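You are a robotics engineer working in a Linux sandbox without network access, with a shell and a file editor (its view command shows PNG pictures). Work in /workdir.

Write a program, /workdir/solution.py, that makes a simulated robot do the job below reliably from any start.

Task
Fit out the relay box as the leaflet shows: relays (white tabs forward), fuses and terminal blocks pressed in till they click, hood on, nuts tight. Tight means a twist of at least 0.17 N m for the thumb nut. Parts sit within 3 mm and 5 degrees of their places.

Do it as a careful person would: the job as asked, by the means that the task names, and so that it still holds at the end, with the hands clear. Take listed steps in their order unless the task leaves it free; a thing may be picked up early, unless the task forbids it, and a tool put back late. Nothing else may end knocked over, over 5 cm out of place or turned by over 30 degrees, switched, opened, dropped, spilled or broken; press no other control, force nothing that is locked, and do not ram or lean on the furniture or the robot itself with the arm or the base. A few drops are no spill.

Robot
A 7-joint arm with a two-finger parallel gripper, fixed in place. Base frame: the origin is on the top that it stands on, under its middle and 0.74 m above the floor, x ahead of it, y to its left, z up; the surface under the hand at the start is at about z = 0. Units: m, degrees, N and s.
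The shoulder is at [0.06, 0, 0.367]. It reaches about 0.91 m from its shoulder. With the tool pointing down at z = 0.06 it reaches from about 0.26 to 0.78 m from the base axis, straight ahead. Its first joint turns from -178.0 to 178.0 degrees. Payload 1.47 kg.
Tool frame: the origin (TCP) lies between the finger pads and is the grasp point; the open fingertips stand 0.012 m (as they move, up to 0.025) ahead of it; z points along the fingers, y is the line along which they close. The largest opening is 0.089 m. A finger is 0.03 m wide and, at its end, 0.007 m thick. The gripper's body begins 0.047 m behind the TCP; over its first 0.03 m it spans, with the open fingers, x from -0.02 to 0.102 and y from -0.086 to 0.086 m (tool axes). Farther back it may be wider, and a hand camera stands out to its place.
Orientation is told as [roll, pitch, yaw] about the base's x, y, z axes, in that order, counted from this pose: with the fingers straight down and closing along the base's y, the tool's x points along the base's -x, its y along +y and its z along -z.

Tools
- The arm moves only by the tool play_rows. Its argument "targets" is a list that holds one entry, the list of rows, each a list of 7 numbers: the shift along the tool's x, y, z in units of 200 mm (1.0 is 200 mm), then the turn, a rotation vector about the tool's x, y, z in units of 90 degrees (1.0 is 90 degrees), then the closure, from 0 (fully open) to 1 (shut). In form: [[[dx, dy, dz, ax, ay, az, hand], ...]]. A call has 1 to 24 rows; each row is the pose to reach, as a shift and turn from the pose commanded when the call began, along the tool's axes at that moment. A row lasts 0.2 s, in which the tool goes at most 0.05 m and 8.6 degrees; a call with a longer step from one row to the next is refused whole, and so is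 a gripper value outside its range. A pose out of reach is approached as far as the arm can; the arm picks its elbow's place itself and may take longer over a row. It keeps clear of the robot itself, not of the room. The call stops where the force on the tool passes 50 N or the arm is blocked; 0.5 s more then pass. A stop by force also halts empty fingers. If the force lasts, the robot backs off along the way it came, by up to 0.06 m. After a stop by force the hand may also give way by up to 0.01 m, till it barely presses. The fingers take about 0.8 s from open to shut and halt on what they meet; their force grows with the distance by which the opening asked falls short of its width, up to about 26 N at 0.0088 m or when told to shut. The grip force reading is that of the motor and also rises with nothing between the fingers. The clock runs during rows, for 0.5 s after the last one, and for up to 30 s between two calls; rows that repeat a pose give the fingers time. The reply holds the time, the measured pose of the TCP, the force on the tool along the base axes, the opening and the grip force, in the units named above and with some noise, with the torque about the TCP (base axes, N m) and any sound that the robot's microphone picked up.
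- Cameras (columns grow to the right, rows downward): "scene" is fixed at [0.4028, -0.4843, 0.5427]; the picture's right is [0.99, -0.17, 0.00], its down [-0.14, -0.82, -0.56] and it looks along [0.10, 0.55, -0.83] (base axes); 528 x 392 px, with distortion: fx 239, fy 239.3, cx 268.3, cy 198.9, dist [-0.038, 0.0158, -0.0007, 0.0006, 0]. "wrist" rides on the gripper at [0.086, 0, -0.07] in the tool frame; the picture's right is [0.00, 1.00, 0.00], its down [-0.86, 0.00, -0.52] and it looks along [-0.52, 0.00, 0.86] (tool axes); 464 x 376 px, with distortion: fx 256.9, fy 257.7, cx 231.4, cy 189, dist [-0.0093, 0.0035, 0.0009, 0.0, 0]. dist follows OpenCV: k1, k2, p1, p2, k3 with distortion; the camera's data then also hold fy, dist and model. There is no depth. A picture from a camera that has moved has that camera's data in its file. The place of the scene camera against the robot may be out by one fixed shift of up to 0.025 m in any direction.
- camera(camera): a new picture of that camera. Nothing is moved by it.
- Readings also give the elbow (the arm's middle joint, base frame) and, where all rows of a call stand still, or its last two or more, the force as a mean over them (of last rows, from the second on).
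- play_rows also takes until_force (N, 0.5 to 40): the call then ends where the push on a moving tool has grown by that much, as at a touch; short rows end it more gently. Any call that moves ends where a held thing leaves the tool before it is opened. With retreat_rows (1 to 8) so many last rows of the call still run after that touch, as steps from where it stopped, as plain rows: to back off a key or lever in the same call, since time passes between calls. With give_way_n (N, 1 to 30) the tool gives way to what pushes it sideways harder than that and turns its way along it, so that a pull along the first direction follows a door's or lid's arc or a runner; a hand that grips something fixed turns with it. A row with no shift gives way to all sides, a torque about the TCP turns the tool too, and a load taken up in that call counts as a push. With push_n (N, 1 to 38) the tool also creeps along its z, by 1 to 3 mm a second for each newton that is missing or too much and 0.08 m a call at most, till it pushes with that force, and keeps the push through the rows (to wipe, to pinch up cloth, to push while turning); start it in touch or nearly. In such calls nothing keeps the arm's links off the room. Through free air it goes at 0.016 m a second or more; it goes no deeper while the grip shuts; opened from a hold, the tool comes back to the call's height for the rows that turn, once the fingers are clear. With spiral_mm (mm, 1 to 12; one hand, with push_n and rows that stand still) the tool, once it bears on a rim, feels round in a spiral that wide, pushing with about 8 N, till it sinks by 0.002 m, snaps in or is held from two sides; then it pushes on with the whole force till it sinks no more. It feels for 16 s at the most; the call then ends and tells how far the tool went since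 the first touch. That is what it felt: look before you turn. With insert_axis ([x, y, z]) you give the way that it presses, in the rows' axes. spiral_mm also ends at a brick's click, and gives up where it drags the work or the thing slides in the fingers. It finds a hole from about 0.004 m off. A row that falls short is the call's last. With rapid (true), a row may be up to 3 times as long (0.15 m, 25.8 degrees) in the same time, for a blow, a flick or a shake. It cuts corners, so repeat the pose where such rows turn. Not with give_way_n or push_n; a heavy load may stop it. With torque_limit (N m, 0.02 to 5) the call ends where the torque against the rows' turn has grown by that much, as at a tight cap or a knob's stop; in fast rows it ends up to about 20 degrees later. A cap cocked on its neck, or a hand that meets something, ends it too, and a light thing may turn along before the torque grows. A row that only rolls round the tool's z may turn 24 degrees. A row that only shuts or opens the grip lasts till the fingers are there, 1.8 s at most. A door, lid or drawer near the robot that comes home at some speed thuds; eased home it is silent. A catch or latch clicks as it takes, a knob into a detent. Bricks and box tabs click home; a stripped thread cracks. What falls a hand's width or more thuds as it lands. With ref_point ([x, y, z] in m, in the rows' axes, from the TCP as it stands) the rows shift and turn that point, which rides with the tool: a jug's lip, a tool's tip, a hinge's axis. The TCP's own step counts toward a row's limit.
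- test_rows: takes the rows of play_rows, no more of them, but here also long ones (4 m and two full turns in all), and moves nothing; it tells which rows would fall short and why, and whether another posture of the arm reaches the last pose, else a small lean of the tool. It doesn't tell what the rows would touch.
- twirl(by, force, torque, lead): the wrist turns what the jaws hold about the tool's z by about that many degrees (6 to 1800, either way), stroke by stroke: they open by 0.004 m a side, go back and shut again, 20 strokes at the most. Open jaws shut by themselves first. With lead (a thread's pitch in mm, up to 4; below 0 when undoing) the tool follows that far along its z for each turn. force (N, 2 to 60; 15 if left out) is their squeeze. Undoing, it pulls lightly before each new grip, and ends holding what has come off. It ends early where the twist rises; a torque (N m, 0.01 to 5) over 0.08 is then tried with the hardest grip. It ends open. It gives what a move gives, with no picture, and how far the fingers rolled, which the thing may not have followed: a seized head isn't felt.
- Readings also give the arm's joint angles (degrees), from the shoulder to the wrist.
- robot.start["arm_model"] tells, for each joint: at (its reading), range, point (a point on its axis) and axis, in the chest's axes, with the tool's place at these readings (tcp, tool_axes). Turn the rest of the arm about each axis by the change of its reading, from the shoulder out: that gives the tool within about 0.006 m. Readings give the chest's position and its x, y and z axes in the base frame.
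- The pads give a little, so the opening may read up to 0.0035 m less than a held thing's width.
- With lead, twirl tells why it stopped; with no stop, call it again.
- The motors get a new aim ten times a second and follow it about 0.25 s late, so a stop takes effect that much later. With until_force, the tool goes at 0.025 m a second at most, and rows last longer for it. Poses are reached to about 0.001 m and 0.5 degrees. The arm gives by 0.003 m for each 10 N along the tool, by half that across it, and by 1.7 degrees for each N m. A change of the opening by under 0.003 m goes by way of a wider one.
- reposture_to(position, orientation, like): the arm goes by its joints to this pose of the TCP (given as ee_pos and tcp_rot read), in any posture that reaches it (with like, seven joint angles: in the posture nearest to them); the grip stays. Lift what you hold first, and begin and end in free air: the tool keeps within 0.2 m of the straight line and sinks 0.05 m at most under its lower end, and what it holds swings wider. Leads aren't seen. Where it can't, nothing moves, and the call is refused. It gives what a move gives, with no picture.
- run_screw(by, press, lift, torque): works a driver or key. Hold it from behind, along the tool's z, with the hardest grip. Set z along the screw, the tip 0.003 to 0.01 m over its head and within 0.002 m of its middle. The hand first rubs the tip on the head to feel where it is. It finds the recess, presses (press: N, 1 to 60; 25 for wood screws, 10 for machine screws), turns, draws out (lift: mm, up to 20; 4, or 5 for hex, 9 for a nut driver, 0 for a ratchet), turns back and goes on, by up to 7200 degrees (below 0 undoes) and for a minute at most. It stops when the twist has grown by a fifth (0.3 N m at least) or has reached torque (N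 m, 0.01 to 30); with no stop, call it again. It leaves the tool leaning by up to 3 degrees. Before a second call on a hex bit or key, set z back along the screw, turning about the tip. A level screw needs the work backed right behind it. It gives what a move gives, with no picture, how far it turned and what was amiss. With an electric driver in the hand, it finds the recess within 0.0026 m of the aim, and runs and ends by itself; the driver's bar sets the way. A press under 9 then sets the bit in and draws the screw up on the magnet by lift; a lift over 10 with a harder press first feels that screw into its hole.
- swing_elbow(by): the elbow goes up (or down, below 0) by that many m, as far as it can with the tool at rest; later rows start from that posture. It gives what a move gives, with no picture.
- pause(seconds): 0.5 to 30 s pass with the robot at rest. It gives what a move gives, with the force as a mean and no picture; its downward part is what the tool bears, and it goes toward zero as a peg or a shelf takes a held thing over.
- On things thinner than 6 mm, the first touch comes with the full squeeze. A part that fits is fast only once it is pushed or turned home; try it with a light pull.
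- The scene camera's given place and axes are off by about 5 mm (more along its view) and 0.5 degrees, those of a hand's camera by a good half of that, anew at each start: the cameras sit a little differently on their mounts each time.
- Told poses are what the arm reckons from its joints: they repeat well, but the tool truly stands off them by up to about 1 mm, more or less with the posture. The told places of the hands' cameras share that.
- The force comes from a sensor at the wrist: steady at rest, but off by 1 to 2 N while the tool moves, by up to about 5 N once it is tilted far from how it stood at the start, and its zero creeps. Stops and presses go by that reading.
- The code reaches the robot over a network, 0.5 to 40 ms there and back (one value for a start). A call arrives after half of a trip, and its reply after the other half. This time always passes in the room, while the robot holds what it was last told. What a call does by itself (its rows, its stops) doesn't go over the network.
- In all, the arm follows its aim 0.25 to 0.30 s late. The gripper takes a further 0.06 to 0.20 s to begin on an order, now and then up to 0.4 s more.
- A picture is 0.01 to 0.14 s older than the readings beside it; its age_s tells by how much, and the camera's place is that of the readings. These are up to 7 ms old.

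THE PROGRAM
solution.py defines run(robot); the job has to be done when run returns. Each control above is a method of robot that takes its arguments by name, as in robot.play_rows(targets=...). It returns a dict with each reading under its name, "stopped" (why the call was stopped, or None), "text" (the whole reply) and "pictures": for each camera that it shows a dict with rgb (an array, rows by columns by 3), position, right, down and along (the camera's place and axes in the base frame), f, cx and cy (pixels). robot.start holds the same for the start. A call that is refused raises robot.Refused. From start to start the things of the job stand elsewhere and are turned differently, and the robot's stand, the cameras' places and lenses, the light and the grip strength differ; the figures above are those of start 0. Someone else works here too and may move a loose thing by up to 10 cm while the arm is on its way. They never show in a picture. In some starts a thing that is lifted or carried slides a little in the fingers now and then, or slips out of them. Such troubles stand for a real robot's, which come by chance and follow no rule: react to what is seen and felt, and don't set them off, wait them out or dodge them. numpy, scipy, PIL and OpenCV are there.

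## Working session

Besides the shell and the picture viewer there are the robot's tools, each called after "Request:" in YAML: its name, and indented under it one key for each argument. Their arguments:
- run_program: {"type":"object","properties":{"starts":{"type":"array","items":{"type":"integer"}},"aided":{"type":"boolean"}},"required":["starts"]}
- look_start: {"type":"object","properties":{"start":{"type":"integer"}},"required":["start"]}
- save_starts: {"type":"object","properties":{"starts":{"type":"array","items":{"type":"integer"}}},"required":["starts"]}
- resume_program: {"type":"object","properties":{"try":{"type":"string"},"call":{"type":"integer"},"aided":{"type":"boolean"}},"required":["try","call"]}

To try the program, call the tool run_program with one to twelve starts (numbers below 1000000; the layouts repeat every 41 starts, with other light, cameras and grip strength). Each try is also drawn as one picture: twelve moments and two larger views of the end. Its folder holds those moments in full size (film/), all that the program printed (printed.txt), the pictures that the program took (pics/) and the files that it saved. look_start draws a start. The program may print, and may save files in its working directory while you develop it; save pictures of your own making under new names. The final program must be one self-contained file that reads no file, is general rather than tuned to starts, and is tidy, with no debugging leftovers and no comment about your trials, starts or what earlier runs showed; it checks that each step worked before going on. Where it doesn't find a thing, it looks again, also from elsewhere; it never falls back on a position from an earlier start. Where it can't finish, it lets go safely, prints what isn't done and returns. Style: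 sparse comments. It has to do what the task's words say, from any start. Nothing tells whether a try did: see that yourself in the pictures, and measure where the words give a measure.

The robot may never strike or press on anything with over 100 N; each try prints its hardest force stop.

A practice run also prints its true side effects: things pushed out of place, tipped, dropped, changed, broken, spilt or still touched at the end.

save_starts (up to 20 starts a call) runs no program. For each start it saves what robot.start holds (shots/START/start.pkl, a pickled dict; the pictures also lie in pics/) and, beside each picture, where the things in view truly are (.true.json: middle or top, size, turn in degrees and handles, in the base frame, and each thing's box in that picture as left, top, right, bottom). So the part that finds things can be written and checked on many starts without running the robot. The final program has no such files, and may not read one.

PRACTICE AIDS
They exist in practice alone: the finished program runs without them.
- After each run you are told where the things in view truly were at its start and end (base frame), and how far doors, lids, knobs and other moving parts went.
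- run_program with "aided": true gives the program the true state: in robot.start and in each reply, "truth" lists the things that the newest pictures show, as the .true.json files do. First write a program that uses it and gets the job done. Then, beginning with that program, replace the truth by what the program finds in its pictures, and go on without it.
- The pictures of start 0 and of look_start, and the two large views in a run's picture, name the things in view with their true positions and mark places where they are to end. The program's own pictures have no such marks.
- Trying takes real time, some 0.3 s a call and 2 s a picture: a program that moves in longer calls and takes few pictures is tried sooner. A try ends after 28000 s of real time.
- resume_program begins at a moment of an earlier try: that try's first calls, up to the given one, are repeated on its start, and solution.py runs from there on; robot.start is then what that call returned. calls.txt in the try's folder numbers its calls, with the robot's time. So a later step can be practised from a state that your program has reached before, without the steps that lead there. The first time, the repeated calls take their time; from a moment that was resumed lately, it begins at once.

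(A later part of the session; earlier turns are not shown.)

```bash
cd /workdir; cat src/60_plan.py
```

```text
# ---------------------------------------------------------------- planning grasps

STEEPEST = 63
Move = namedtuple("Move", "cost grasp width opening rough goal first second")


def twins(kind, pose):
    """The poses in which a part looks the same."""
    return pose @ turn("z", np.arange(0, 360, {RELAY: 360, NUT: 30}.get(kind, 180)))


class Grasps:
    """Tool poses in a part's frame, with the fingertips level with its middle; `way` numbers their directions.

    The fingers close along the y axis of `frame` on a body with the half sizes `half`, or on its `outline` (x, z).
    """

    def __init__(self, frame, half, angles, sides, yaws=(0, 180), cost=0, outline=None):
        self.width, self.cost, self.area = 2 * half[1], cost, max(4 * half[0] * half[2], 200e-6)
        face = half * np.array(list(product(np.linspace(-0.95, 0.95, 14), [0], np.linspace(-0.95, 0.95, 14))))
        if outline is not None:
            planes = ConvexHull(outline).equations
            inside = (face[:, ::2] @ planes[:, :2].T + planes[:, 2] < 0).all(1)
            face, self.area = face[inside], self.area * inside.mean()
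        rows = []
        for way, (angle, yaw) in enumerate(product(angles, yaws)):
            tool = turn("y", angle) @ DOWN
            x, _, z = (face @ tool[:3, :3]).T
            for side in np.array(sides) * MM:
                under = np.abs(x - side) < 0.0145
                if under.mean() > 0.3:
                    rows.append((way, frame @ turn("z", yaw) @ tool @ shift(side, 0, -fingertip(self.width)), side,
                                 np.where(under, z, np.inf), min(z[under].min() + 0.017, z.max() - 0.0005)))
        self.way, self.poses, self.side, self.spots, self.deepest = (np.array(column) for column in zip(*rows))

    def at(self, index, depth):
        return self.poses[index] @ shift(depth[:, None] * UP)

    def hold(self, index, depth):
        """The side (mm) of a square as large as the patch that a pad covers."""
        return np.sqrt((self.spots[index] < depth[:, None]).mean(1) * self.area) / MM

    def narrow(self, index, depth, pose, shape, obstacles):
        """Of these grasps, those that can take a part at a pose, and how deep they can go."""
        keep = (pose @ self.poses[index])[:, 2, 2] < -np.cos(np.radians(STEEPEST))
        index, high = index[keep], depth[keep]
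        low = np.minimum(np.quantile(self.spots[index], min(45e-6 / self.area, 1), axis=1, method="lower"), high)
        obstacles = obstacles[obstacles.distance(pose[:3, 3]) < 0.26]
        keep = shape.gap(pose @ self.at(index, low), obstacles, MM) > 0.4 * MM
        index, low, high = index[keep], low[keep], high[keep]
        for share in (1, 0.5, 0.5, 0.5, 0.5):
            middle, todo = low + share * (high - low), high - low > 0.4 * MM
            free = np.ones(len(index), bool)
            free[todo] = shape.gap(pose @ self.at(index[todo], middle[todo]), obstacles, MM) > 0.4 * MM
            low, high = np.where(free & todo, middle, low), np.where(free, high, middle)
        keep = self.hold(index, low) > 6.3
        return index[keep], low[keep]

    def best(self, index, depth):
        """The firmest grasp for each direction, and its cost."""
        cost = self.cost + 70 / self.hold(index, depth) + np.abs(self.side[index]) * 40
        order = np.argsort(cost)
        order = order[np.unique(self.way[index[order]], return_index=True)[1]]
        return index[order], depth[order], cost[order]


def square_grasps(kind, from_top):
    """Grasps with the pads flat on two sides of a part."""
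    angles, sides = ([0], range(-6, 7, 3)) if from_top else (range(-180, 180, 5), range(-21, 22, 3))
    if kind is NUT:
        return [Grasps(np.eye(4), kind.half * [0.15, 1, 1], angles[::2], range(-12, 13, 3), range(0, 360, 30))]
    rim = np.array([0, MM * (kind is FUSE), 0])
    across = [Grasps(turn("z", 90), kind.half[[1, 0, 2]] + rim, angles, sides)]
    return [Grasps(np.eye(4), kind.half + rim, angles, sides)] + ([] if kind is HOOD else across)


def rough_grasps(kind, pose):
    """Grasps from above across a part as it lies; it may turn as the fingers close."""
    found, flat = [], np.abs(pose[2, :3]).argmin()
    for yaw in np.arange(0, 180, 7.5):
        frame = inv(pose) @ shift(pose[:3, 3]) @ turn("z", heading(pose[:3, flat]) + yaw)
        corners = apply(inv(frame), kind.corners)
        low, high = corners.min(0), corners.max(0)
        body = apply(inv(frame), CORNERS * kind.half) - (low + high) / 2
        found.append(Grasps(frame @ shift((low + high) / 2), (high - low) / 2 * [0.6, 1, 1], range(-48, 49, 6), range(-9, 10, 3),
                            cost=1 + 6 * abs(np.sin(np.radians(2 * yaw))), outline=body[:, ::2]))
    return found


def way_out(tool, shape, obstacles):
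    """Poses by which a hand and its load come up from a grasp: directly or, from under something, sideways first."""
    ways = [[lifted(tool)]]
    for far, height, bearing in product(np.arange(0.02, 0.11, 0.02), (0.005, 0.01), range(0, 360, 15)):
        aside = shift(apply(turn("z", bearing), [far, 0, height])) @ tool
        ways.append([raised(tool, height), aside, lifted(aside)])
    merits = []
    for way in ways:
        gaps = shape.gap(np.concatenate([between(a, b, 6) for a, b in zip([tool] + way, way)]), obstacles)
        if not merits and gaps.min() > min(shape.gap(tool, obstacles)[0] - MM, 2 * MM):
            return way
        merits.append(2 * min(gaps.min(), 3 * MM) + gaps[-1] / 2 + gaps.mean() / 4 - 0.02 * apart(tool, way[-1])[0])
    return ways[np.argmax(merits)]


def moves(chain, tables, pose, goals, obstacles, shunned):
    """Ways to take a part from a pose to any of the goals with one of the grasps in the tables, the best first.

    Tool poses like the shunned ones come last.
    """
    def effort(tools):
        postures, cost = chain.solve(tools)
        cost += (lean(tools @ DOWN) / 55) ** 4 + (postures[:, 6] / 150) ** 2
        for tool in shunned:
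            way, angle = apart(tools, tool)
            cost += 12 * ((way < 0.03) & (angle < 25))
        return postures, np.where(chain.gap(postures, obstacles) > 0.006, cost, np.inf)

    def approach(tool, posture, shape, ends):
        """The posture at the first of the ends, if the ways to all of them are clear."""
        path = np.concatenate([between(tool, end, 5) for end in ends])
        postures, cost = chain.solve(np.array(ends), posture, 10)
        if cost.max() < 30 and shape.gap(path, obstacles, MM).min() > 0 and chain.gap(postures, obstacles).min() > 0.006:
            return postures[0]

    found = []
    for grasps in tables:
        for spare in (8 * MM, 4.5 * MM):
            shape = hand(grasps.width + spare, grasps.width)
            index, depth = grasps.narrow(np.arange(len(grasps.way)), grasps.deepest, pose, shape, obstacles)
            picks, deep, grip = grasps.best(index, depth)
            first, cost = np.zeros((grasps.way.max() + 1, 7)), np.full(grasps.way.max() + 1, np.inf)
            first[grasps.way[picks]], cost[grasps.way[picks]] = effort(pose @ grasps.at(picks, deep))
            keep, before = cost[grasps.way[index]] < 25, len(found)
            for goal in goals if keep.any() else ():
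                both, deep, grip = grasps.best(*grasps.narrow(index[keep], depth[keep], goal, shape, obstacles))
                tools = grasps.at(both, deep)
                second, total = effort(goal @ tools)
                total += (grip + cost[grasps.way[both]] + 3 * (spare < 8 * MM) + 3 * apart(pose, goal)[0]
                          + np.abs(second - first[grasps.way[both]])[:, 4] / 70)
                found += [Move(total[i], tools[i], grasps.width, grasps.width + spare, grasps.cost > 0, goal,
                               first[grasps.way[both[i]]], second[i]) for i in np.nonzero(total < 45)[0]]
            if min((move.cost for move in found[before:]), default=np.inf) < 12:
                break
    for move in sorted(found, key=lambda move: move.cost):
        shape, a, b = hand(move.opening, move.width), pose @ move.grasp, move.goal @ move.grasp
        first = approach(a, move.first, shape, [backed(a), lifted(a)])
        second = None if first is None else approach(b, move.second, shape, [raised(b), backed(b)])
        if second is not None:
            yield move._replace(first=first, second=second)
```

```bash
cd /workdir; cat src/70_job.py
```

```text
# ---------------------------------------------------------------- the job

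RELAYS = ("blue", "orange", "orange", "blue")
FUSES = ("red", "yellow", "purple", "white")
HOOD_TOP = 75
PINS = 8 * MM
TWIST, TIGHT = 0.25, 0.19
NUT_TURNS = 5


class Fitter(Bench):
    """Handles the parts."""

    def seats(self, part):
        """The free places of a part in the box, as the leaflet shows them, in the frame of the box."""
        if part.kind is HOOD:
            places = [(0, STUDS[0][1], HOOD_TOP)]
        elif part.kind is NUT:
            places = [(*stud, HOOD_TOP + 4) for stud in STUDS]
        elif part.kind in BLOCKS:
            places = [(HEADER_X[part.kind.name], HEADER_Y, SOCKET_TOP)]
        else:
            row, y = (RELAYS, RELAY_Y) if part.kind is RELAY else (FUSES, FUSE_Y)
            places = [(x, y, SOCKET_TOP) for x, colour in zip(SOCKET_X, row) if colour == part.colour]
        poses = [shift(np.array(place) * MM + part.kind.half[2] * UP) for place in places]
        return [pose for pose in poses if all(p.seat is None or apart(p.seat, pose)[0] > 0.008 for p in self.parts)]

    def moves(self, part, tables, pose, goals):
        return moves(self.arm.chain, tables, pose, goals, self.obstacles(part), part.shunned)

    def to_seat(self, part, pose, seats=None):
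        goals = [goal for seat in seats or self.seats(part) for goal in twins(part.kind, self.box @ seat)]
        return next(self.moves(part, square_grasps(part.kind, True), pose, goals), None)

    def stud_of(self, part):
        """The seat of the stud on which a nut sits, if it does."""
        for seat in self.seats(part) if part.kind is NUT else ():
            way = (part.pose - self.box @ seat)[:3, 3]
            if norm(way[:2]) < 3 * MM and way[2] < 7.5 * MM and lean(part.pose) < 15:
                return seat

    def free_spots(self, part, count):
        """Level places with room around them, at an easy reach."""
        grid = np.array(list(product(range(-380, 421, 20), range(-340, 121, 20), [40]))) * MM
        x, y, _ = np.abs(grid / MM - [*BOARD[:2], 0]).T
        grid = apply(self.box, grid[np.abs(np.maximum(x - BOARD[2] / 2, y - BOARD[3] / 2)) > 35])
        room = self.obstacles(part)[2:].distance(grid - 0.025 * UP).min(1)
        reach = norm((grid - self.arm.chain.points[0])[:, :2])
        cost = 25 * np.maximum(0.13 - room, 0) + 10 * np.abs(reach - 0.44) + 1.5 * norm(grid - part.last) + 9 * (room < 0.045)
        spots = []
        for _ in range(count):
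            spots.append(grid[cost.argmin()])
            cost[norm(grid - spots[-1]) < 0.09] = np.inf
        return spots

    def stands(self, part):
        """Upright poses from which a part can go into the box: its nests or, for a nut, the table."""
        kind = part.kind
        if kind in (NUT, HOOD):
            poses = settled(kind, shift(self.free_spots(part, 2)), FLOORS.at(self.box))
        else:
            poses = [self.box @ shift(x * MM, y * MM, NEST_TOP * MM + kind.half[2]) for x, y, *_ in NESTS[kind.name]]
        others = self.obstacles(part)[len(self.room.T) if kind in PLUGS else 2:]
        poses = [goal for pose in poses if kind.shape.solid.gap(pose, others)[0] > 4 * MM
                 for goal in twins(FUSE if kind is RELAY else kind, pose)]
        return [pose for pose in poses if kind is NUT or self.to_seat(part, pose)]

    def plan(self, part):
        """The next move for a part, and where it leads: to its seat, to a stand or onto the table."""
        kind, direct = part.kind, self.to_seat(part, part.pose)
        if direct and direct.cost < 16:
            return direct, "seat"
        stands, square = self.stands(part), square_grasps(kind, False)
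        move = next(self.moves(part, square, part.pose, stands), None)
        if direct and (not move or direct.cost < move.cost + 6):
            return direct, "seat"
        if move and move.cost < 15:
            return move, "stand"
        floors = FLOORS.at(self.box)
        places = np.array([shift(spot) @ turn("z", yaw) for spot in self.free_spots(part, 2) for yaw in range(0, 360, 45)])
        sides = [turn("y", 90), turn("y", -90)] + [turn("x", 90), turn("x", -90)] * (kind in (RELAY, *BLOCKS))
        rests = settled(kind, np.concatenate([places @ side for side in sides]), floors)
        as_it_lies = grounded(kind, places @ shift(-part.pose[:3, 3]) @ part.pose, floors)
        best = move.cost - 3 if move else np.inf, move, "stand"
        for tables, goals, where in ((square, rests, "table"), (rough_grasps(kind, part.pose), as_it_lies, "anyhow")):
            tried = set()
            for aside in self.moves(part, tables, part.pose, goals):
                if aside.goal.tobytes() not in tried and len(tried) < 10 and best[0] > 12:
                    tried.add(aside.goal.tobytes())
                    onward = next(self.moves(part, square, settled(kind, aside.goal[None], floors)[0], stands), None)
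                    cost = max(onward.cost if onward else 30 + lean(aside.goal) / 20, aside.cost + 4 * (where == "anyhow"))
                    best = min(best, (cost, aside, where), key=lambda choice: choice[0])
                elif len(tried) == 10 or best[0] <= 12:
                    break
            if best[0] < 14:
                break
        if best[1] is None:
            raise Trouble("no way to grasp it")
        return best[1:]

    def confirm(self, part):
        """A last look at a part, from just before the grasp; gives its pose."""
        view, shape = self.snap(), part.kind.shape
        pose = fit([view], shape, part.pose, (4, 3, 2, 2), (5e-4, 5e-4, 1e-5, 1e-4, 1e-4, 0.01), part.pose)[0]
        shown = self.shown(part, [view], pose)
        if shown is not None and support([view], shape, pose)[0] + 0.3 * shown < 0.42:
            again = part.missed is not None and norm(part.missed - part.last) < 0.003
            part.missed = part.last
            if not again:
                raise Mishap("it is no longer where it was")
            return part.pose
        return pose

    def grasp(self, part, move):
        """Takes hold of a part; gives its pose in the tool frame."""
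        arm = self.arm
        arm.grip(move.opening)
        arm.travel(backed(part.pose @ move.grasp), move.first, self.obstacles())
        pose = self.confirm(part)
        tool = pose @ move.grasp
        arm.line(backed(tool, 0.025), 0.01)
        arm.line(tool, 0.004, settle=2, until_force=4)
        if apart(arm.pose, tool)[0] > 0.0025:
            arm.line(backed(arm.aim), 0.01)
            raise Trouble("the fingers met something")
        if arm.stopped:
            arm.line(raised(arm.aim, 0.7 * MM))
        arm.grip(0)
        held = inv(arm.pose) @ pose
        held[1, 3] = inv(move.grasp)[1, 3]
        if not (0.005 if move.rough else move.width - 0.005) < arm.width < move.width + 0.003:
            self.let_go(move.opening)
            raise Trouble("the grasp missed")
        return held

    def take(self, part, move):
        arm, held = self.arm, self.grasp(part, move)
        load = part.kind.shape.solid.at(held)
        part.pose, part.lifted, arm.load = None, True, load.grown(MM + 0.006 * move.rough)
        for pose in way_out(arm.aim, hand(arm.width) + load, self.obstacles()[2:]):
            arm.line(pose, 0.008, until_force=7)
            caught = arm.stopped and "changed by" in arm.stopped
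            self.check_hold()
            if caught:
                raise Trouble("it caught on something")
        return held

    def holding(self):
        return len(self.arm.load.T) > 0 and self.arm.closure == 1 and self.arm.width > 0.004

    def check_hold(self):
        if self.arm.stopped and self.holding():
            self.arm.call("pause", seconds=0.8)
        if not self.holding():
            raise Mishap("it slipped out of the fingers")

    def let_go(self, opening):
        arm = self.arm
        arm.grip(opening)
        arm.load = Boxes.of()
        arm.line(backed(arm.aim), 0.01)

    def in_hand(self, part, held):
        """Looks whether a part has slid down or turned between the fingers; gives its pose in the tool frame."""
        self.check_hold()
        if part.kind is HOOD:
            return held
        view, kind = self.snap(), part.kind
        view.T = self.camera
        ray, down = unit(held[:3, 3] - view.eye), unit(-self.arm.pose[2, :3] * [1, 0, 1])
        across = np.cross(ray, [0, 1, 0])
        slid = shift(np.arange(-6, 12.1, 0.5)[:, None] * MM * (down if abs(down @ across) > 0.5 else across)) @ held
        steps = np.array(list(product(range(-6, 7, 3), [0], range(-6, 10, 3), [0], range(-32, 33, 8), [0])))
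        starts = moved(np.repeat(held[None], len(steps), 0), steps * np.repeat([MM, np.pi / 180], 3))
        turned = fit([view], kind.shape, starts, (5, 4, 3, 2, 1.5), (0.001, 0.0003, 0.001, 0.01, 0.04, 0.005), starts)
        poses = np.concatenate([slid, turned])
        gained, _, total = cover([view], [evidence(view, part.colour, self.grey)], kind, poses)
        way, angle = apart(poses, held)
        weight = 0 if part.colour == "white" else 0.5  # in the shade of the hand, white is no guide
        merit = support([view], kind.shape, poses) + weight * gained / (total.max() + 50) - way * 15 - angle / 250
        merit[len(slid):] -= 0.42
        best = merit.argmax()
        return held if way[best] < 1.8 * MM and angle[best] < 4 else poses[best]

    def lower(self, part, goal, held, height):
        """Brings a held part to a height over its goal."""
        arm = self.arm
        arm.load = part.kind.shape.solid.at(held).grown(MM)
        arm.line(raised(goal @ inv(held), height + 0.012), 0.01)
        self.check_hold()
        arm.line(raised(goal @ inv(held), height), 0.003, settle=1, until_force=3)

    def proud(self, goal, held):
        return (self.arm.pose @ held)[2, 3] - goal[2, 3]

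    def feel_in(self, force):
        """Feels a held part into its hole, and pushes."""
        arm = self.arm
        arm.play([arm.aim] * 3, push_n=force, spiral_mm=4, insert_axis=(-arm.aim[2, :3]).tolist())

    def set_down(self, part, move, held):
        arm = self.arm
        self.lower(part, move.goal, held, 0.004 + 0.008 * move.rough)
        if not arm.stopped:
            arm.line(raised(move.goal @ inv(held), -0.002), 0.001, until_force=2)
        part.put(settled(part.kind, (arm.pose @ held)[None], FLOORS.at(self.box))[0], 3 * MM)
        self.let_go(move.opening)

    def slip_on(self, part, goal, held, rim, sunk):
        """Lowers a held part into a nest or over a stud, till it is less than `sunk` over its goal.

        Where it bears on the rim instead, it feels round.
        """
        arm = self.arm
        for attempt in range(3):
            self.lower(part, goal, held, rim + 4 * MM)
            if not arm.stopped:
                arm.line(raised(goal @ inv(held), -3 * MM), 0.002, until_force=3)
            self.check_hold()
            if self.proud(goal, held) > sunk:
                self.feel_in(5)
                sunk += MM * ("two sides" in str(arm.stopped))
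            if self.proud(goal, held) < sunk and norm((arm.pose @ held - goal)[:2, 3]) < 5 * MM:
                return
            arm.line(raised(arm.aim, 0.025), 0.01)
            held = self.in_hand(part, held)
        raise Trouble("it would not go on")

    def plug_in(self, part, move, held):
        """Presses a held part into its socket till it clicks."""
        arm = self.arm
        for force in (25, 30, 35):
            arm.heard = ""
            self.lower(part, move.goal, held, PINS + 2 * MM)
            self.check_hold()
            self.feel_in(force)
            if "snap" in arm.heard:
                self.fitted(part, move.goal)
                return self.let_go(move.opening)
            arm.line(raised(arm.aim, 0.025), 0.005, until_force=15)
            held = self.in_hand(part, held)
        part.misfits.append(part.kind)
        raise Trouble("it would not click in")

    def screw_on(self, part, move, held):
        self.slip_on(part, move.goal, held, (STUD_TOP - HOOD_TOP) * MM, 7 * MM)
        self.arm.load, part.turns = Boxes.of(), 0
        self.tighten(part, move)

    def tighten(self, part, move):
        """Runs a held nut down its stud till it is tight, and lets go."""
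        arm = self.arm
        part.put(move.goal, 3 * MM)
        for _ in range(6):
            arm.call("twirl", by=1800, force=15, torque=TWIST, lead=1.0)
            arm.aim, arm.closure = arm.pose.copy(), 1 - arm.width / WIDEST
            part.turns += (arm.reply.get("fingers rolled") or 0) / 360
            if arm.stopped:
                break
        told = re.search(r"at about ([\d.]+) N m", str(arm.stopped))
        torque = float(told[1]) if told else TWIST * ("rose to the torque" in str(arm.stopped))
        self.let_go(move.opening + 0.004)
        if torque < TIGHT or part.turns < NUT_TURNS:
            raise Trouble(f"it is not tight after {part.turns:.1f} turns, at {torque} N m")
        self.fitted(part, move.goal)

    def retighten(self, part, seat):
        """Goes on with a nut that sits on its stud."""
        move = self.to_seat(part, self.box @ seat, [seat])
        if move is None:
            raise Trouble("no way to grasp it")
        if (part.pose - move.goal)[2, 3] < 1.2 * MM:
            part.turns = NUT_TURNS
        part.put(shift(0, 0, max((part.pose - move.goal)[2, 3], 0)) @ self.box @ seat)
        self.grasp(part, move)
        self.tighten(part, move)

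    def fitted(self, part, pose):
        part.put(pose)
        part.seat = inv(self.box) @ pose

    def place(self, part, move, where, held):
        clear = 0.06 if part.kind is HOOD else BACK
        self.arm.travel(raised(move.goal @ inv(held), clear), move.second, self.obstacles())
        self.check_hold()
        if not move.rough:
            held = self.in_hand(part, held)
        if where == "seat" and part.kind is HOOD:
            self.slip_on(part, move.goal, held, (STUD_TOP - HOOD_TOP + 4) * MM, 6.5 * MM)
            self.fitted(part, move.goal)
            self.let_go(move.opening)
        elif where == "seat":
            (self.screw_on if part.kind is NUT else self.plug_in)(part, move, held)
        elif where == "stand" and part.kind in PLUGS:
            self.slip_on(part, move.goal, held, PINS, 5.5 * MM)
            part.put(move.goal, MM)
            self.let_go(move.opening)
        else:
            self.set_down(part, move, held)

    def handle(self, part):
        """Takes a part one move nearer to its seat; tells whether its pose is then known."""
        stud = self.stud_of(part)
        if stud is not None:
            return self.retighten(part, stud)
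        move, where = self.plan(part)
        tool = part.pose @ move.grasp
        try:
            held = self.take(part, move)
            tool = move.goal @ move.grasp
            self.place(part, move, where, held)
        except Trouble as trouble:
            if not isinstance(trouble, Mishap):
                part.shunned.append(tool)
            raise
        return where == "stand" and part.kind in PLUGS

    def abandon(self, part):
        """Leaves the hand empty and clear, after a step went wrong."""
        arm = self.arm
        if len(arm.load.T):
            part.last = (arm.pose @ arm.load.T[0])[:3, 3]
            arm.call("pause", seconds=1)
        if self.holding():
            tools = np.array([shift(spot) @ turn("z", yaw) @ shift(-arm.aim[:3, 3]) @ arm.aim
                              for spot in self.free_spots(part, 2) for yaw in range(0, 360, 30)])
            tools[:, 2, 3] = 0.13
            postures, cost = arm.chain.solve(tools, arm.joints)
            for i in np.argsort(cost)[:6]:
                with suppress(Trouble):
                    arm.travel(tools[i], postures[i], self.obstacles())
                    break
            if self.holding():
                arm.line(raised(arm.aim, -arm.aim[2, 3]), 0.004, until_force=3)
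            part.last = (arm.pose @ arm.load.T[0])[:3, 3]
            self.let_go(arm.width + 0.012)
        arm.load = Boxes.of()
        if hand(arm.width).gap(arm.aim, self.obstacles(), 0.02)[0] < 0.01:
            arm.line(lifted(arm.aim), 0.008, until_force=8)

    def install(self, part):
        known, failures = False, 0
        for _ in range(12):
            try:
                if not known:
                    self.inspect(part)
                known = self.handle(part)
            except Trouble as trouble:
                print(f"{part}: {trouble}")
                known, failures = False, failures + 1
                self.abandon(part)
            if part.seat is not None or failures == 4:
                return

    def work(self):
        self.find_fixture()
        for kinds in ([RELAY], [FUSE], BLOCKS, [HOOD], [NUT]):
            parts = [part for part in self.parts if part.kind in kinds]
            for part in parts * 2:
                if part.seat is None:
                    self.install(part)
            if any(part.seat is None for part in parts):
                return

    def withdraw(self):
        arm = self.arm
        if self.holding():
            self.abandon(next(part for part in self.parts if part.pose is None))
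        arm.line(raised(arm.aim, max(0.2 - arm.aim[2, 3], 0)), 0.02, until_force=8)


def run(robot):
    fitter = Fitter(robot)
    for step in (fitter.work, fitter.withdraw):
        try:
            step()
        except Trouble as trouble:
            print(f"Stopped: {trouble}")
    undone = [str(part) for part in fitter.parts if part.seat is None]
    print(f"Not fitted: {', '.join(undone)}" if undone else "The relay box is fitted out.")
```

```bash
cd /workdir; cat src/50_bench.py; cat dev/log.py
```

```text
# ---------------------------------------------------------------- the bench

STOCK = {"hood": 1, "blue": 2, "orange": 2, "green": 4, "red": 1, "yellow": 1, "purple": 1, "black": 2, "white": 1}
SURVEY = ((-260, 60), (-240, -150), (0, -190), (270, -170), (290, 60))
OUTSKIRTS = ((-380, -100), (-150, -300), (100, -330), (400, -250), (430, 80), (250, 190), (-300, 170), (0, 110))
BEYOND = Boxes.of((-3000, 3000, -3000, -435, -1, 0), (-3000, 3000, 335, 500, -1, 60))
PALE = FIXTURE.solid + LABEL + BRACKETS
LOOKALIKES = {"white": PALE, "black": PALE, "hood": FIXTURE.solid[1:], "green": FIXTURE.solid[9:13],
              "yellow": FIXTURE.solid[-4:], "orange": FIXTURE.solid[-4:]}


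class Part:
    """`pose` is None while the part is held or lost; `last` is where it was last known to be."""

    def __init__(self, colour):
        self.colour, self.kind = colour, KINDS[colour][0]
        self.pose = self.last = self.seat = self.missed = None
        self.doubt, self.turns, self.lifted, self.shunned, self.misfits = 0, 0, False, [], []

    def __str__(self):
        name = self.kind.name
        return "hood" if self.kind is HOOD else f"{name}-way block" if self.kind in BLOCKS else f"{self.colour} {name}"

    def put(self, pose, doubt=0.0):
        self.pose, self.last, self.doubt = pose, pose[:3, 3], doubt

    def solid(self):
        return self.kind.shape.solid.at(self.pose).grown(self.doubt)


class Bench:
    """What is known of the things, and ways to look at them; `vain` holds places where a part was sought in vain."""

    def __init__(self, robot):
        self.robot, self.arm = robot, Arm(robot)
        self.camera = inv(self.arm.pose) @ told_pose(robot.start["pictures"]["wrist"])
        self.parts = [Part(colour) for colour, count in STOCK.items() for _ in range(count)]
        self.box = self.grey = self.clutter = None
        self.room = TABLE
        self.vain = {colour: [] for colour in STOCK}

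    def at(self, *mm):
        return apply(self.box, np.array(mm) * MM)

    def obstacles(self, *without):
        placed = [part.solid() for part in self.parts if part.pose is not None and part not in without]
        return sum(placed, self.room + STAND + COLUMN)

    def snap(self):
        reply = self.robot.camera(camera="wrist")
        return View(reply["pictures"]["wrist"], self.arm.pose, self.camera, self.arm.width)

    def look(self, target, distance, elevation=70, unlike=(), without=()):
        """Takes a picture of a point, from another side than the views `unlike` if it can."""
        arm, obstacles, camera = self.arm, self.obstacles(), self.camera
        azimuth, down, far = np.array(list(product(range(0, 360, 20), (20, 32, 45, 59, 75, 90), (1, 1.3, 1.7, 2.2)))).T
        tools = turn("z", azimuth) @ turn("y", down - 59) @ DOWN
        axes = tools[:, :3, :3] @ camera[:3, 2]
        eyes = target - axes * distance * far[:, None]
        tools[:, :3, 3] = eyes - tools[:, :3, :3] @ camera[:3, 3]
        cost = 9 * (far - 1) + ((down - elevation) / 14) ** 2
        for view in unlike:
            cost += 6 * np.exp(-(1 - axes @ unit(target - view.eye)) / 0.2)
        for aside in ((0, 0, 0), (0.012, 0, 0), (-0.012, 0, 0), (0, 0.012, 0), (0, -0.012, 0)):
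            cost += 6 * self.obstacles(*without).hide(eyes, target + aside - axes * 0.02)
        postures, effort = arm.chain.solve(tools, arm.joints)
        cost += effort
        for i in np.argsort(cost)[:120]:
            if (cost[i] < np.inf and hand(WIDEST, 0).gap(tools[i], obstacles + LOW, 0.03)[0] > 0.016
                    and arm.chain.gap(postures[i], obstacles) > 0.012):
                try:
                    arm.travel(tools[i], postures[i], obstacles)
                    arm.grip(WIDEST)
                    return self.snap()
                except Trouble:
                    if arm.stopped:
                        raise
        raise Trouble("no place to look from")

    def assume_full(self, height):
        """Keeps out of the room in which the parts, not yet found, may lie."""
        self.room = (TABLE + NEIGHBOURS + LEAFLET.grown([0.05, 0, 0]).at(EASEL)
                     + Boxes.of((-420, 460, -280, 200, 0, height))).at(self.box)

    def find_fixture(self):
        """Finds the box, calibrates the wrist camera on it and takes stock of the parts."""
        arm, pictures = self.arm, self.robot.start["pictures"]
        views = [View(pictures["scene"]), View(pictures["wrist"], arm.pose, self.camera, arm.width)]
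        arm.grip(WIDEST)
        for bearing in (0, 60, 120, -60, -120, 170):
            score, self.box = find_board(views)
            if score > 0.3:
                self.assume_full(90)
                view = self.look(self.at(0, 0, 90), 0.24, 80)
                self.camera = camera_by_fingers(view)
                view.T = view.tool @ self.camera
                score, box = find_box(view, self.box)
                if score > 0.4:
                    break
                views.append(view)
            aloft = turn("z", bearing) @ shift(0.35, 0, 0.42) @ DOWN
            arm.travel(aloft, arm.chain.solve(aloft, arm.joints)[0][0], self.obstacles())
            views.append(self.snap())
        else:
            raise Trouble("the relay box was not found")
        self.box, views = box, [view]
        self.assume_full(88)
        for elevation in (55, 75, 55):
            views.append(self.look(self.at(60, 0, 65), 0.23, elevation, views))
        self.box, self.camera = calibrate(views, self.box, self.camera)
        views += self.survey(80)
        self.box, self.camera = calibrate(views, self.box, self.camera)
        self.take_stock(views)

    def take_stock(self, views):
        board = FLOORS[1:2].at(self.box)
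        self.grey = np.median(np.concatenate([v.tints[teal(v) & v.covered(board)] for v in views]), 0) - [0, 0.22, 0.06]
        beside = NEIGHBOURS.at(self.box) + find_leaflet(views, self.box)
        self.room = (FLOORS + BRACKETS + FIXTURE.solid[1:]).at(self.box) + beside
        self.clutter = beside + BEYOND.at(self.box) + STAND + COLUMN
        self.spot(views)

    def survey(self, elevation, spots=SURVEY):
        spots = sorted(spots, key=lambda p: heading(self.at(*p, 0) - self.arm.chain.points[0]))
        if norm(self.at(*spots[0], 0) - self.arm.pose[:3, 3]) > norm(self.at(*spots[-1], 0) - self.arm.pose[:3, 3]):
            spots.reverse()
        return [self.look(self.at(*p, 20), 0.33, elevation) for p in spots]

    def floors(self, part):
        hood = self.parts[0]
        return FLOORS.at(self.box) + (Boxes.of() if hood is part or hood.pose is None else hood.solid()[1:])

    def aloft(self, part, points):
        """Whether points lie over the box or the hood."""
        floors = self.floors(part)[2:]
        return (np.abs(floors.local(points)) < floors.half)[..., :2].all(-1).any(-1)

    def maps(self, views, part, aloft=False):
        """The evidence for a part, blank wherever something else is known to be."""
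        lookalikes = LOOKALIKES.get(part.colour, Boxes.of())
        known = self.clutter + (Boxes.of() if aloft and lookalikes is PALE else lookalikes).at(self.box).grown(1.5 * MM)
        for other in self.parts:
            if other is not part and other.pose is not None and not (aloft and part.kind is NUT and other.kind in PLUGS):
                solid = other.solid().grown(1.5 * MM)
                known += solid[:1] if other.kind is HOOD and (aloft or part.colour in HUES) else solid
        return [evidence(view, part.colour, self.grey) * ~view.covered(known)[..., None] for view in views]

    def locate(self, part, views, centre):
        """Seeks a part about a point; gives the quality, kind and pose."""
        maps, floors, others = self.maps(views, part, self.aloft(part, centre)), self.floors(part), self.obstacles(part)
        taken = [other.kind for other in self.parts if other.seat is not None and other.colour == "green"]
        found = []
        for _ in range(3):
            found += [(*search(views, maps, kind, centre, floors, others), kind) for kind in KINDS[part.colour] if kind not in taken]
            pose, _, quality, kind = max(found, key=lambda one: one[1] - 0.4 * part.misfits.count(one[3]))
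            if quality < 0.15 or norm(pose[:3, 3] - centre) < (0.012 if quality > 0.6 else 0.006):
                break
            centre = pose[:3, 3]
        return quality, kind, pose

    def candidates(self, views, part, aloft):
        """Points where the views show a patch of the part's colour, each with the nearest of those views."""
        maps = [values[..., 0] for values in self.maps(views, part, aloft)]
        heights = (75,) if part.kind is HOOD else (36, 50, 64, 82) if aloft else (8, 18, 32)
        plans = [plan_view(views, maps, self.box @ shift(0.05, -0.08, 0), 0.48, 0.003, height * MM) for height in heights]
        score = np.array([cv2.GaussianBlur(plan, (0, 0), 1.3) - np.maximum(cv2.blur(plan, (27, 27)) + 0.4, 0)
                          for plan, _ in plans]).ravel()
        points = np.array([points for _, points in plans]).reshape(-1, 3)
        score *= self.aloft(part, points) == aloft
        for _ in range(5):
            if score.max() < 0.15:
                break
            centre = points[score.argmax()]
            score[norm((points - centre)[:, :2]) < 0.025] = 0
            near = [view for view, values in zip(views, maps) if sample(cv2.blur(values * view.free, (5, 5)), view.project(centre)) > 0]
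            if near:
                yield centre, sorted(near, key=lambda view: norm(view.eye - centre))[:3]

    def sightings(self, views, part):
        """Poses at which the views seem to show a part, each with its rank; once lifted, it may lie on the box or hood."""
        for aloft in (False, True)[:1 + part.lifted]:
            for centre, near in self.candidates(views, part, aloft):
                quality, kind, pose = self.locate(part, near, centre)
                quality -= 0.1 * sum(norm(pose[:3, 3] - point) < 0.035 for point in self.vain[part.colour])
                rank = quality - 0.15 * (len(near) == 1) - 0.08 * (aloft and part.colour not in HUES)
                if quality > (0.25 if part.last is None else 0.33):
                    yield rank, kind, pose
                if rank > 0.56:
                    return

    def spot(self, views, parts=None):
        """Seeks the lost parts in the views."""
        for part in parts or self.parts:
            found = list(self.sightings(views, part)) if part.pose is None else []
            if found:
                _, part.kind, pose = max(found, key=lambda sighting: sighting[0])
                part.put(pose, 3 * MM)

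    def recover(self, part):
        """Seeks a lost part: about where it was, then all over the table and from other sides."""
        views = []
        for elevation in (80, 60) if part.last is not None else ():
            views.append(self.look(part.last * [1, 1, 0], 0.28, elevation, views))
        for elevation, spots in ((0, ()), (80, SURVEY), (55, SURVEY), (70, OUTSKIRTS)):
            views += self.survey(elevation, spots) if spots else []
            if views:
                self.spot(views[-9:])
            if part.pose is not None:
                return
        raise Trouble("it was not found")

    def shown(self, part, views, pose):
        """How well the colours bear out a pose, from -1 to 1; None where too little of the part is in sight."""
        maps = self.maps(views, part, self.aloft(part, pose[:3, 3]))
        gained, known, _ = cover(views, maps, part.kind, pose[None])[:, 0]
        return gained / known if known > 80 * len(views) else None

    def inspect(self, part):
        """Looks closely at a loose part, and makes sure of those that lie around it."""
        for attempt in range(4):
            if part.pose is None:
                self.recover(part)
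            centre, views = part.last, []
            for elevation in (70, 48, 60):
                views.append(self.look(centre, 0.25 if part.kind is HOOD else 0.17, elevation, views, [part]))
                if len(views) > 1:
                    quality, kind, pose = self.locate(part, views, centre)
                    if not 0.2 < quality < 0.52:
                        break
            if quality > (0.45, 0.4, 0.33, 0.33)[attempt] and (norm(pose[:3, 3] - centre) < 0.02 or attempt == 3):
                part.kind = kind
                part.put(pose, 0.5 * MM)
                break
            self.vain[part.colour] += [centre] * int(quality < 0.3)
            part.pose = None
            self.spot(views, [part])
        else:
            raise Trouble("it could not be made out")
        for other in self.parts:
            if other is part or other.pose is None or other.seat is not None:
                continue
            way = other.solid().distance(part.last).min()
            shown = self.shown(other, views, other.pose) if way < 0.2 else None
            if shown is not None and (shown < 0.1 or other.doubt > MM and way < 0.045):
                quality, kind, pose = self.locate(other, views, other.last)
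                if quality > 0.45:
                    other.kind = kind
                    other.put(pose, MM)
                elif shown < -0.3 and quality < 0.25:
                    other.pose = None
                    self.spot(views, [other])


# ---- dev logging
import pickle as _pk, time as _tm, traceback as _tb, sys as _sys
np.set_printoptions(precision=1, suppress=True, linewidth=220)
_LOG = open('log.txt', 'w'); _DATA = open('data.pkl', 'wb'); _S = dict(n=0, calls=0, t=0, b=None)
_print = print
def P(*x): _print(f"[{_S['calls']} {_S['t']:.0f}s]", *x, file=_LOG, flush=True)
def print(*x): P('PRINT', *x); _print(f"[{_S['calls']}]", *x)
def _six(A, B): return motion(A, B) * np.repeat([1e3, 180 / np.pi], 3)
def _inbox(T):
    b = _S['b']
    return (apply(inv(b.box), T[:3, 3]) * 1e3) if b.box is not None else T[:3, 3] * 1e3
class _Robot:
    def __init__(s, r): s.r = r; s.start = r.start; s.Refused = r.Refused
    def __getattr__(s, name):
        def f(**a):
            _S['calls'] += 1; _a = _S['b'].arm; _rep = dict(q0=_a.joints.copy(), like=a.get('like'), held=len(_a.load.T), call=_S['calls'])
            try: o = getattr(s.r, name)(**a)
            except s.r.Refused as e: P('REFUSED', name, e, _S['b'].arm.joints, np.array(a.get('like', []))); _pk.dump(('rep', _rep), _DATA); raise
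            _S['t'] = o.get('time_s', _S['t'])
            if name == 'reposture_to': _pk.dump(('rep', dict(_rep, q1=np.array(o['joint angles']))), _DATA)
            if name == 'camera':
                p = o['pictures']['wrist']; b = _S['b']; who = [f.name for f in _tb.extract_stack()[-5:-1]]
                _pk.dump(('view', dict({k: v for k, v in p.items() if k != 'rgb'}, png=cv2.imencode('.png', p['rgb'])[1].tobytes(), tool=b.arm.pose.copy(), width=b.arm.width, n=_S['n'], call=_S['calls'], who=who, truth=o.get('truth'), camera=b.camera, box=b.box, grey=b.grey)), _DATA); _DATA.flush()
                P('  pic', _S['n'], who[-3:]); _S['n'] += 1
            elif name == 'test_rows': 'every row' in o['text'] or P('  test', o['text'][:200].replace('\n', ' '), _S['b'].arm.joints)
            else:
                opts = {k: v for k, v in a.items() if k not in ('targets', 'position', 'orientation', 'like', 'insert_axis')}
                if opts or o['stopped'] or o.get('heard'):
                    T = shift(o['ee_pos'])
                    P('    ', name, opts, _inbox(T), 'F', np.array(o['ft_force']), 'w%.1f' % (o['gripper_width'] * 1e3), (o['stopped'] or '')[:300 if name == 'twirl' else 75], o.get('heard') or '', o.get('the tool went since the first touch') or '', [o.get('fingers rolled'), o.get('strokes')] if name == 'twirl' else '')
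            return o
        return f
def _wrap(cls, name, after):
    old = getattr(cls, name)
    def f(self, *a, **k):
        r = old(self, *a, **k); after(self, r, *a); return r
    setattr(cls, name, f)
def _state(b): return [(p.colour, p.kind.name, p.pose, p.doubt, p.seat) for p in b.parts]
_wrap(Bench, 'take_stock', lambda b, r, *a: [P('stock', p, *(() if p.pose is None else (_inbox(p.pose), 'lean %.0f' % lean(p.pose)))) for p in b.parts] + [_pk.dump(('stock', dict(box=b.box, camera=b.camera, grey=b.grey, parts=_state(b), model=b.robot.start['arm_model'], room=(b.room.T, b.room.half), clutter=(b.clutter.T, b.clutter.half))), _DATA)])
_wrap(Bench, 'locate', lambda b, r, p, v, c: b.box is not None and _S['n'] > 9 and P('  locate', p.colour, r[1].name, 'q%.2f' % r[0], _inbox(r[2]), 'lean %.0f' % lean(r[2]), len(v), 'from %.0f' % (1e3 * norm(c - r[2][:3, 3]))))
_wrap(Bench, 'shown', lambda b, r, p, v, T: (len(v) == 1 or (r is not None and r < .3)) and P('  shown', p, r if r is None else round(r, 2), 's%.2f' % support(v, p.kind.shape, T)[0], _six(p.pose, T)))
def _plan(b, r, p):
    m = r[0]; _pk.dump(('plan', dict(call=_S['calls'], part=b.parts.index(p), parts=_state(b), box=b.box)), _DATA)
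    P('PLAN', p, r[1], 'c%.0f w%.0f+%.0f tilt %.0f/%.0f' % (m.cost, m.width * 1e3, (m.opening - m.width) * 1e3, lean(p.pose @ m.grasp @ DOWN), lean(m.goal @ m.grasp @ DOWN)), _inbox(p.pose), '->', _inbox(m.goal))
_wrap(Fitter, 'plan', _plan)
_planned = Fitter.plan
def _tryplan(b, p):
    try: return _planned(b, p)
    except Trouble: _pk.dump(('plan', dict(call=_S['calls'], part=b.parts.index(p), parts=_state(b), box=b.box)), _DATA); raise
Fitter.plan = _tryplan
_wrap(Fitter, 'take', lambda b, r, p, m: P('  took w%.1f' % (b.arm.width * 1e3), _six(inv(m.grasp), r)))
def _hand(b, r, p, held):
    _pk.dump(('held', dict(n=_S['n'] - 1, colour=p.colour, kind=p.kind.name, prior=held, found=r)), _DATA)
    P('  in hand', _six(held, r), 'w%.1f' % (b.arm.width * 1e3))
_wrap(Fitter, 'in_hand', _hand)
_wrap(Fitter, 'proud', lambda b, r, goal, held: P('  proud %.1f' % (r * 1e3), 'off', _six(inv(b.box) @ goal, inv(b.box) @ b.arm.pose @ held)))
def _swing(a, r, pose, q):
    if not r or np.abs(a.joints - q).max() > 45: P('  swing', r, a.joints.round(), q.round())
_wrap(Arm, 'swing', _swing)
_init = Bench.__init__
def _new(self, robot): _S['b'] = self; _init(self, robot)
Bench.__init__ = _new
_run = run
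def run(robot):
    try: _run(_Robot(robot))
    except Exception: P(_tb.format_exc()); _print(_tb.format_exc()[-500:])
    P('END cpu %.0f' % _tm.process_time(), [str(p) for p in _S['b'].parts if p.seat is None]); _DATA.close()
```

```bash
cd /workdir; cat t_rep.py t_rep3.py t_rep6.py t_route.py lg.py sub.py rd.py t_crop.py; diff <(sed -n '/^class Arm/,/^# ------/p' keep_018.py) <(sed -n '/^class Arm/,/^# ------/p' keep_019.py)
```

```text
from rd import *
import glob
np.set_printoptions(precision=0,suppress=True,linewidth=200)
R=[]
for run in sorted(glob.glob('runs/01[789]_*')+glob.glob('runs/02*')):
    d=load(run[5:]); 
    if not d['stock']: continue
    ch=Chain(d['stock'][0]['model'],np.array([0,0,.367]))
    for r in [r for r in d['rep'] if r['like'] is not None]:
        q0,q1=r['q0'],np.array(r['like']); q=np.linspace(q0,q1,40); T=ch.pose(q); p=T[:,:3,3]; a,b=p[0],p[-1]
        foot=a+np.clip((p-a)@(b-a)/(norm(b-a)**2+1e-9),0,1)[:,None]*(b-a)
        sl=np.concatenate([T[:1],between(T[0],T[-1],39)])
        tilt=lean(T@DOWN); up=T[:,2,:3]; 
        ang=lambda u,v:np.degrees(np.arccos(np.clip(u@v,-1,1)))
        f=dict(dev=norm(p-foot).max()*1e3,sink=(min(a[2],b[2])-p[:,2].min())*1e3,rot=apart(T[0],T[-1])[1],rotdev=apart(T,sl)[1].max(),tilt=tilt.max()-max(tilt[0],tilt[-1]),up0=ang(up,up[0]).max(),up01=ang(up[-1],up[0]),upx=ang(up,up[0]).max()-ang(up[-1],up[0]),upn=np.minimum(ang(up,up[0]),ang(up,up[-1])).max(),jmax=np.abs(q1-q0).max(),self=ch.gap(q,Boxes.of((0,1,0,1,-900,-899))).min()*1e3)
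        R.append((run[-2:],r['call'],r['held']>0,'q1' in r,f,q0,q1,r.get('q1')))
pickle.dump(R,open('/tmp/rep.pkl','wb'))
for held in (False,True):
    ok=[r for r in R if r[2]==held and r[3]]; no=[r for r in R if r[2]==held and not r[3]]; print('held',held,len(ok),len(no))
    for k in R[0][4]:
        a=np.array([r[4][k] for r in ok]); b=np.array([r[4][k] for r in no])
        print('  ',k,'ok',np.percentile(a,[0,50,90,99,100]),'no',np.percentile(b,[0,10,50,90,100]) if len(b) else '')
    print('   off-like',np.percentile([np.abs(r[7]-r[6]).max() for r in ok],[50,90,99,100]))
from rd import *
np.set_printoptions(precision=0,suppress=True,linewidth=200)
ALL=pickle.load(open('/tmp/rep.pkl','rb')); R=[r for r in ALL if r[2]]
d=load('017_start41'); ch=Chain(d['stock'][0]['model'],np.array([0,0,.367]))
def jac(q):
    L=ch.links(q); p=(L[6]@ch.tool)[...,:3,3]; J=[]
    for i,a in enumerate('zyzyzyz'):
        w=L[i][...,:3,'xyz'.index(a)]; o=L[i][...,:3,:3]@ch.points[i]+L[i][...,:3,3]; J.append(np.concatenate([np.cross(w,p-o),w],-1))
    return np.stack(J,-1)
def feats(r):
    q=np.linspace(r[5],r[6],41); J=jac(q); f={}
    for s in (1,.3,.1):
        S=np.linalg.svd(J*np.array([1,1,1,s,s,s])[:,None],compute_uv=False); f[f'smin{s}']=-S[:,-1].min()*1e3; f[f'sminmid{s}']=-(S[:,-1].min()/min(S[0,-1],S[-1,-1]))*100
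    f['man']=-S.prod(1).min()*1e6
    f['wr']=-np.hypot(np.abs(q[:,4])-90,q[:,5]).min()
    for k in(1,2,3,5):f[f'wr{k}']=-np.hypot((np.abs(q[:,4])-90)/k,q[:,5]).min()
    f['q6']=-np.abs(q[:,5]).min()
    return f
if __name__=='__main__':
  F=[feats(r) for r in R]; ok=np.array([r[3] and np.abs(r[7]-r[6]).max()<25 for r in R]); res=[]
  for k in F[0]:
    x=np.array([f[k] for f in F]); e=[(int(((x>t)==ok).sum()),float(t)) for t in np.unique(x.round(1))]; res.append((*min(e),k))
  print(len(R),ok.sum(),sorted(res)[:10]); _,t,k=sorted(res)[0]; n=0
  for r,f,o in zip(R,F,ok):
    if (f[k]>t)==o and n<70: n+=1; print(r[0],r[1],r[3],'%.0f'%f[k],r[5],r[6],'' if r[7] is None else np.abs(r[7]-r[6]).max().round())
from t_rep3 import *
ang=lambda u,v:np.degrees(np.arccos(np.clip((u*v).sum(-1),-1,1)))
rows=[]; seen=set()
for r in R:
    key=(r[0],*(r[5]/6).round(),*(r[6]/6).round(),r[3])
    if key in seen: continue
    seen.add(key); f=feats(r); q=np.linspace(r[5],r[6],41); T=ch.pose(q); up=T[:,2,:3]
    sl=np.concatenate([T[:1],between(T[0],T[-1],40)])
    rows.append((r,r[3] and np.abs(r[7]-r[6]).max()<25,-f['wr'],-f['smin0.1'],ang(up,unit(np.linspace(up[0],up[-1],41))).max(),np.hypot(q[:,1]*2,np.abs(q[:,2])-90).min(),apart(T,sl)[1].max(),np.abs(r[6]-r[5]).max()))
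ok,wr,sm,ul,sh,rd,jm=(np.array(c) for c in list(zip(*rows))[1:])
for name,x,edges in(('wr',wr,[0,10,20,25,30,35,40,45,50,60,200]),('smin',sm,[0,5,8,10,12,14,16,18,20,25,30,100])):
    for lab,m in(('uplin<10',ul<10),('uplin>10',ul>=10)):
        print(name,lab,' '.join(f'{a}-{b}:{(~ok&m&(x>=a)&(x<b)).sum()}/{(m&(x>=a)&(x<b)).sum()}' for a,b in zip(edges,edges[1:])))
for r,o,*f in rows:
    if not o and (f[0]>38 or f[1]>15) and f[2]<12: print(r[0],r[1],r[3],r[5],r[6],np.array(f))
from rd import *
d=load(sys.argv[1]); st=[p for p in d['plan'] if p['call']==int(sys.argv[2])][0]; b=fitter(d,st); p=b.parts[st['part']]
m,where=b.plan(p); arm=b.arm; a=lifted(p.pose@m.grasp); print(where,'first',m.first,'second',m.second)
arm.aim=a; arm.joints=arm.chain.solve(a,m.first,10)[0][0]; arm.width=m.width; held=inv(m.grasp); arm.load=p.kind.shape.solid.at(held).grown(MM); p.pose=None
g=raised(m.goal@m.grasp); print('from',a[:3,3]*1e3,arm.joints,'to',g[:3,3]*1e3,'ends',arm.outline().gap([a,g],b.obstacles(),.02)*1e3, arm.chain.gap(np.array([arm.joints,m.second]),b.obstacles())*1e3)
R=[]
for n in range(3):
    t=time.time(); legs=arm.route(g,m.second,b.obstacles(),R); print('route %.1f'%(time.time()-t)); q0=arm.joints
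    for T,q in legs:
        print('   ',T[:3,3]*1e3,'tilt %.0f'%lean(T@DOWN),q)
        if q is None: q0=arm.chain.solve(T,q0,20)[0][0]
        else: pair=np.r_[q0,q]; q0=q
    R.append(pair)
import sys,re
run=sys.argv[1]; lo,hi=(int(sys.argv[2]),int(sys.argv[3])) if len(sys.argv)>3 else (0,10**9)
last=None;n=0
for l in open(f'/workdir/runs/{run}/log.txt'):
    m=re.match(r'\[(\d+) ',l)
    if m and not lo<=int(m[1])<=hi: continue
    if '  pic' in l or '] stock' in l: continue
    l=re.sub(r' +',' ',l.rstrip()).replace("play_rows ","").replace("'until_force': ","uf").replace("the force on the tool changed by as much as was asked","TOUCH").replace('stopped in row','row')
    l=re.sub(r'time_s:.*chest axes.*\]\] \|','',l)
    key=' '.join(l.split()[2:5])
    if key==last and ('REFUSED' in key or 'locate' in key):
        n+=1
        if n>2: continue
    else:
        if n>2: print(f'   ... {n-2} more')
        n=0
    last=key; print(l[:210])
def sub(f,a,b):
    f=f if '/' in f else [p for p in __import__('glob').glob('/workdir/src/'+f+'*')][0]
    s=open(f).read(); assert s.count(a)==1,(f,a,s.count(a)); open(f,'w').write(s.replace(a,b))
def swap(f,a,b,new):
    f=[p for p in __import__('glob').glob('/workdir/src/'+f+'*')][0]
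    s=open(f).read(); i=s.index(a); j=s.index(b,i) if b else len(s); open(f,'w').write(s[:i]+new+s[j:])
from lib import *
def load(run):
    f=open(f'/workdir/runs/{run}/data.pkl','rb'); out=dict(view=[],plan=[],held=[],stock=[],rep=[])
    while True:
        try: k,v=pickle.load(f)
        except Exception: break
        out[k].append(v)
    return out
def view(p,tool=True):
    p['rgb']=cv2.imdecode(np.frombuffer(p['png'],np.uint8),1)
    return View(p,p['tool'] if tool else np.eye(4),p['camera'],p['width'])
KN={k.name:k for ks in KINDS.values() for k in ks}
class A: pass
def fitter(d,state):
    st=d['stock'][0]; b=Fitter.__new__(Fitter); b.box=state['box']; b.room=Boxes(*st['room']); b.clutter=Boxes(*st['clutter']); b.grey=st['grey']; b.camera=st["camera"]; b.parts=[]; b.vain={c:[] for c in STOCK}
    b.arm=Arm.__new__(Arm); b.arm.chain=Chain(st['model'],np.array([0,0,.367])); b.arm.load=Boxes.of()
    for c,k,T,doubt,seat in state['parts']:
        p=Part(c); p.kind=KN[k]; p.seat=seat; b.parts.append(p)
        if T is not None: p.put(T,doubt)
    return b
from rd import *
# t_crop.py RUN x,y,z half lo hi : crops about a point (box mm) of the views between two calls
d=load(sys.argv[1]); c=np.array(list(map(float,sys.argv[2].split(',')))); h=int(sys.argv[3]); lo,hi=map(int,sys.argv[4:6]); st=d['stock'][0]; ims=[];L=[]
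for p in d['view']:
    if not lo<=p['call']<=hi: continue
    p['camera']=st['camera']; v=view(p); u=v.project(apply(st['box'],c*MM))
    if not (0<u[0]<464 and 0<u[1]<350): continue
    s=125/h; A=np.array([[s,0,-(u[0]-h)*s],[0,s,-(u[1]-h)*s]],float)
    ims.append(cv2.warpAffine(np.clip(v.image,0,255).astype(np.uint8)[:,:,::-1].copy(),A,(250,250),flags=cv2.INTER_CUBIC)); L.append(p['call'])
mont(ims[:15],'v/'+(sys.argv[6] if len(sys.argv)>6 else 'm')+'.png',5,1,L[:15])
61,75c61,76
<         """Goes by the joints or, where that is refused, by rows along the same curve; tells whether it arrived."""
<         rpy = Rotation.from_matrix((pose @ DOWN)[:3, :3]).as_euler("xyz", degrees=True)
<         self.stopped = None
<         with suppress(Trouble):
<             self.call("reposture_to", position=pose[:3, 3].tolist(), orientation=rpy.tolist(), like=q.tolist())
<             arrived = not self.stopped and apart(self.pose, pose)[0] < 0.004
<             self.aim = (pose if arrived else self.pose).copy()
<             return arrived
<         curve = self.chain.pose(np.linspace(self.joints, q, 400))
<         curve = moved(curve, np.linspace(motion(curve[0], self.aim), motion(curve[-1], pose), 400))
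<         way, angle = apart(curve[:-1], curve[1:])
<         rows = np.cumsum(np.maximum(way / 0.035, angle / 6)).astype(int)
<         poses = [*curve[1:-1][np.diff(rows) > 0], pose, pose]
<         for i in range(0, len(poses), 24):
<             if "would fall short" in self.robot.test_rows(targets=self.rows(poses[i:i + 24]))["text"]:
---
>         """Goes by the joints, in stages over which the tool keeps near a straight way; tells whether it arrived."""
>         path = np.linspace(self.joints, q, 41)
>         curve = np.concatenate([self.chain.pose(path[:-1]), pose[None]])
> 
>         def straight(T):
>             up = T[:, 2, :3]
>             tipped = norm(up - unit(np.linspace(up[0], up[-1], len(T)))).max() > np.radians(9)
>             return not strays(T, 0.17, 0.04) and not (tipped and len(self.load.T))
> 
>         self.stopped, i = None, 0
>         while i < 40:
>             i = next((j for j in range(40, i, -1) if straight(curve[i:j + 1])), i + 1)
>             rpy = Rotation.from_matrix((curve[i] @ DOWN)[:3, :3]).as_euler("xyz", degrees=True)
>             try:
>                 self.call("reposture_to", position=curve[i, :3, 3].tolist(), orientation=rpy.tolist(), like=path[i].tolist())
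>             except Trouble:
77,78c78,80
<             self.play(poses[i:i + 24])
<             if self.stopped or apart(self.aim, poses[i:i + 24][-1])[0] > 0.004:
---
>             arrived = not self.stopped and apart(self.pose, curve[i])[0] < 0.004
>             self.aim = (curve[i] if arrived else self.pose).copy()
>             if not arrived or i < 40 and np.abs(self.joints - path[i]).max() > 25:
97,100c99,100
<             p, a, b = T[:, :3, 3], T[0, :3, 3], T[-1, :3, 3]
<             foot = a + np.clip((p - a) @ (b - a) / (norm(b - a) ** 2 + 1e-9), 0, 1)[:, None] * (b - a)
<             return (norm(p - foot).max() < 0.18 and p[:, 2].min() > min(a[2], b[2]) - 0.04
<                     and shape.gap(T, obstacles + LOW, 0.02).min() > max(need, 0.012) and chain.gap(q, obstacles).min() > arm_need)
---
>             return (not strays(T, 0.35, 0.04) and shape.gap(T, obstacles + LOW, 0.02).min() > max(need, 0.012)
>                     and chain.gap(q, obstacles).min() > arm_need)
```

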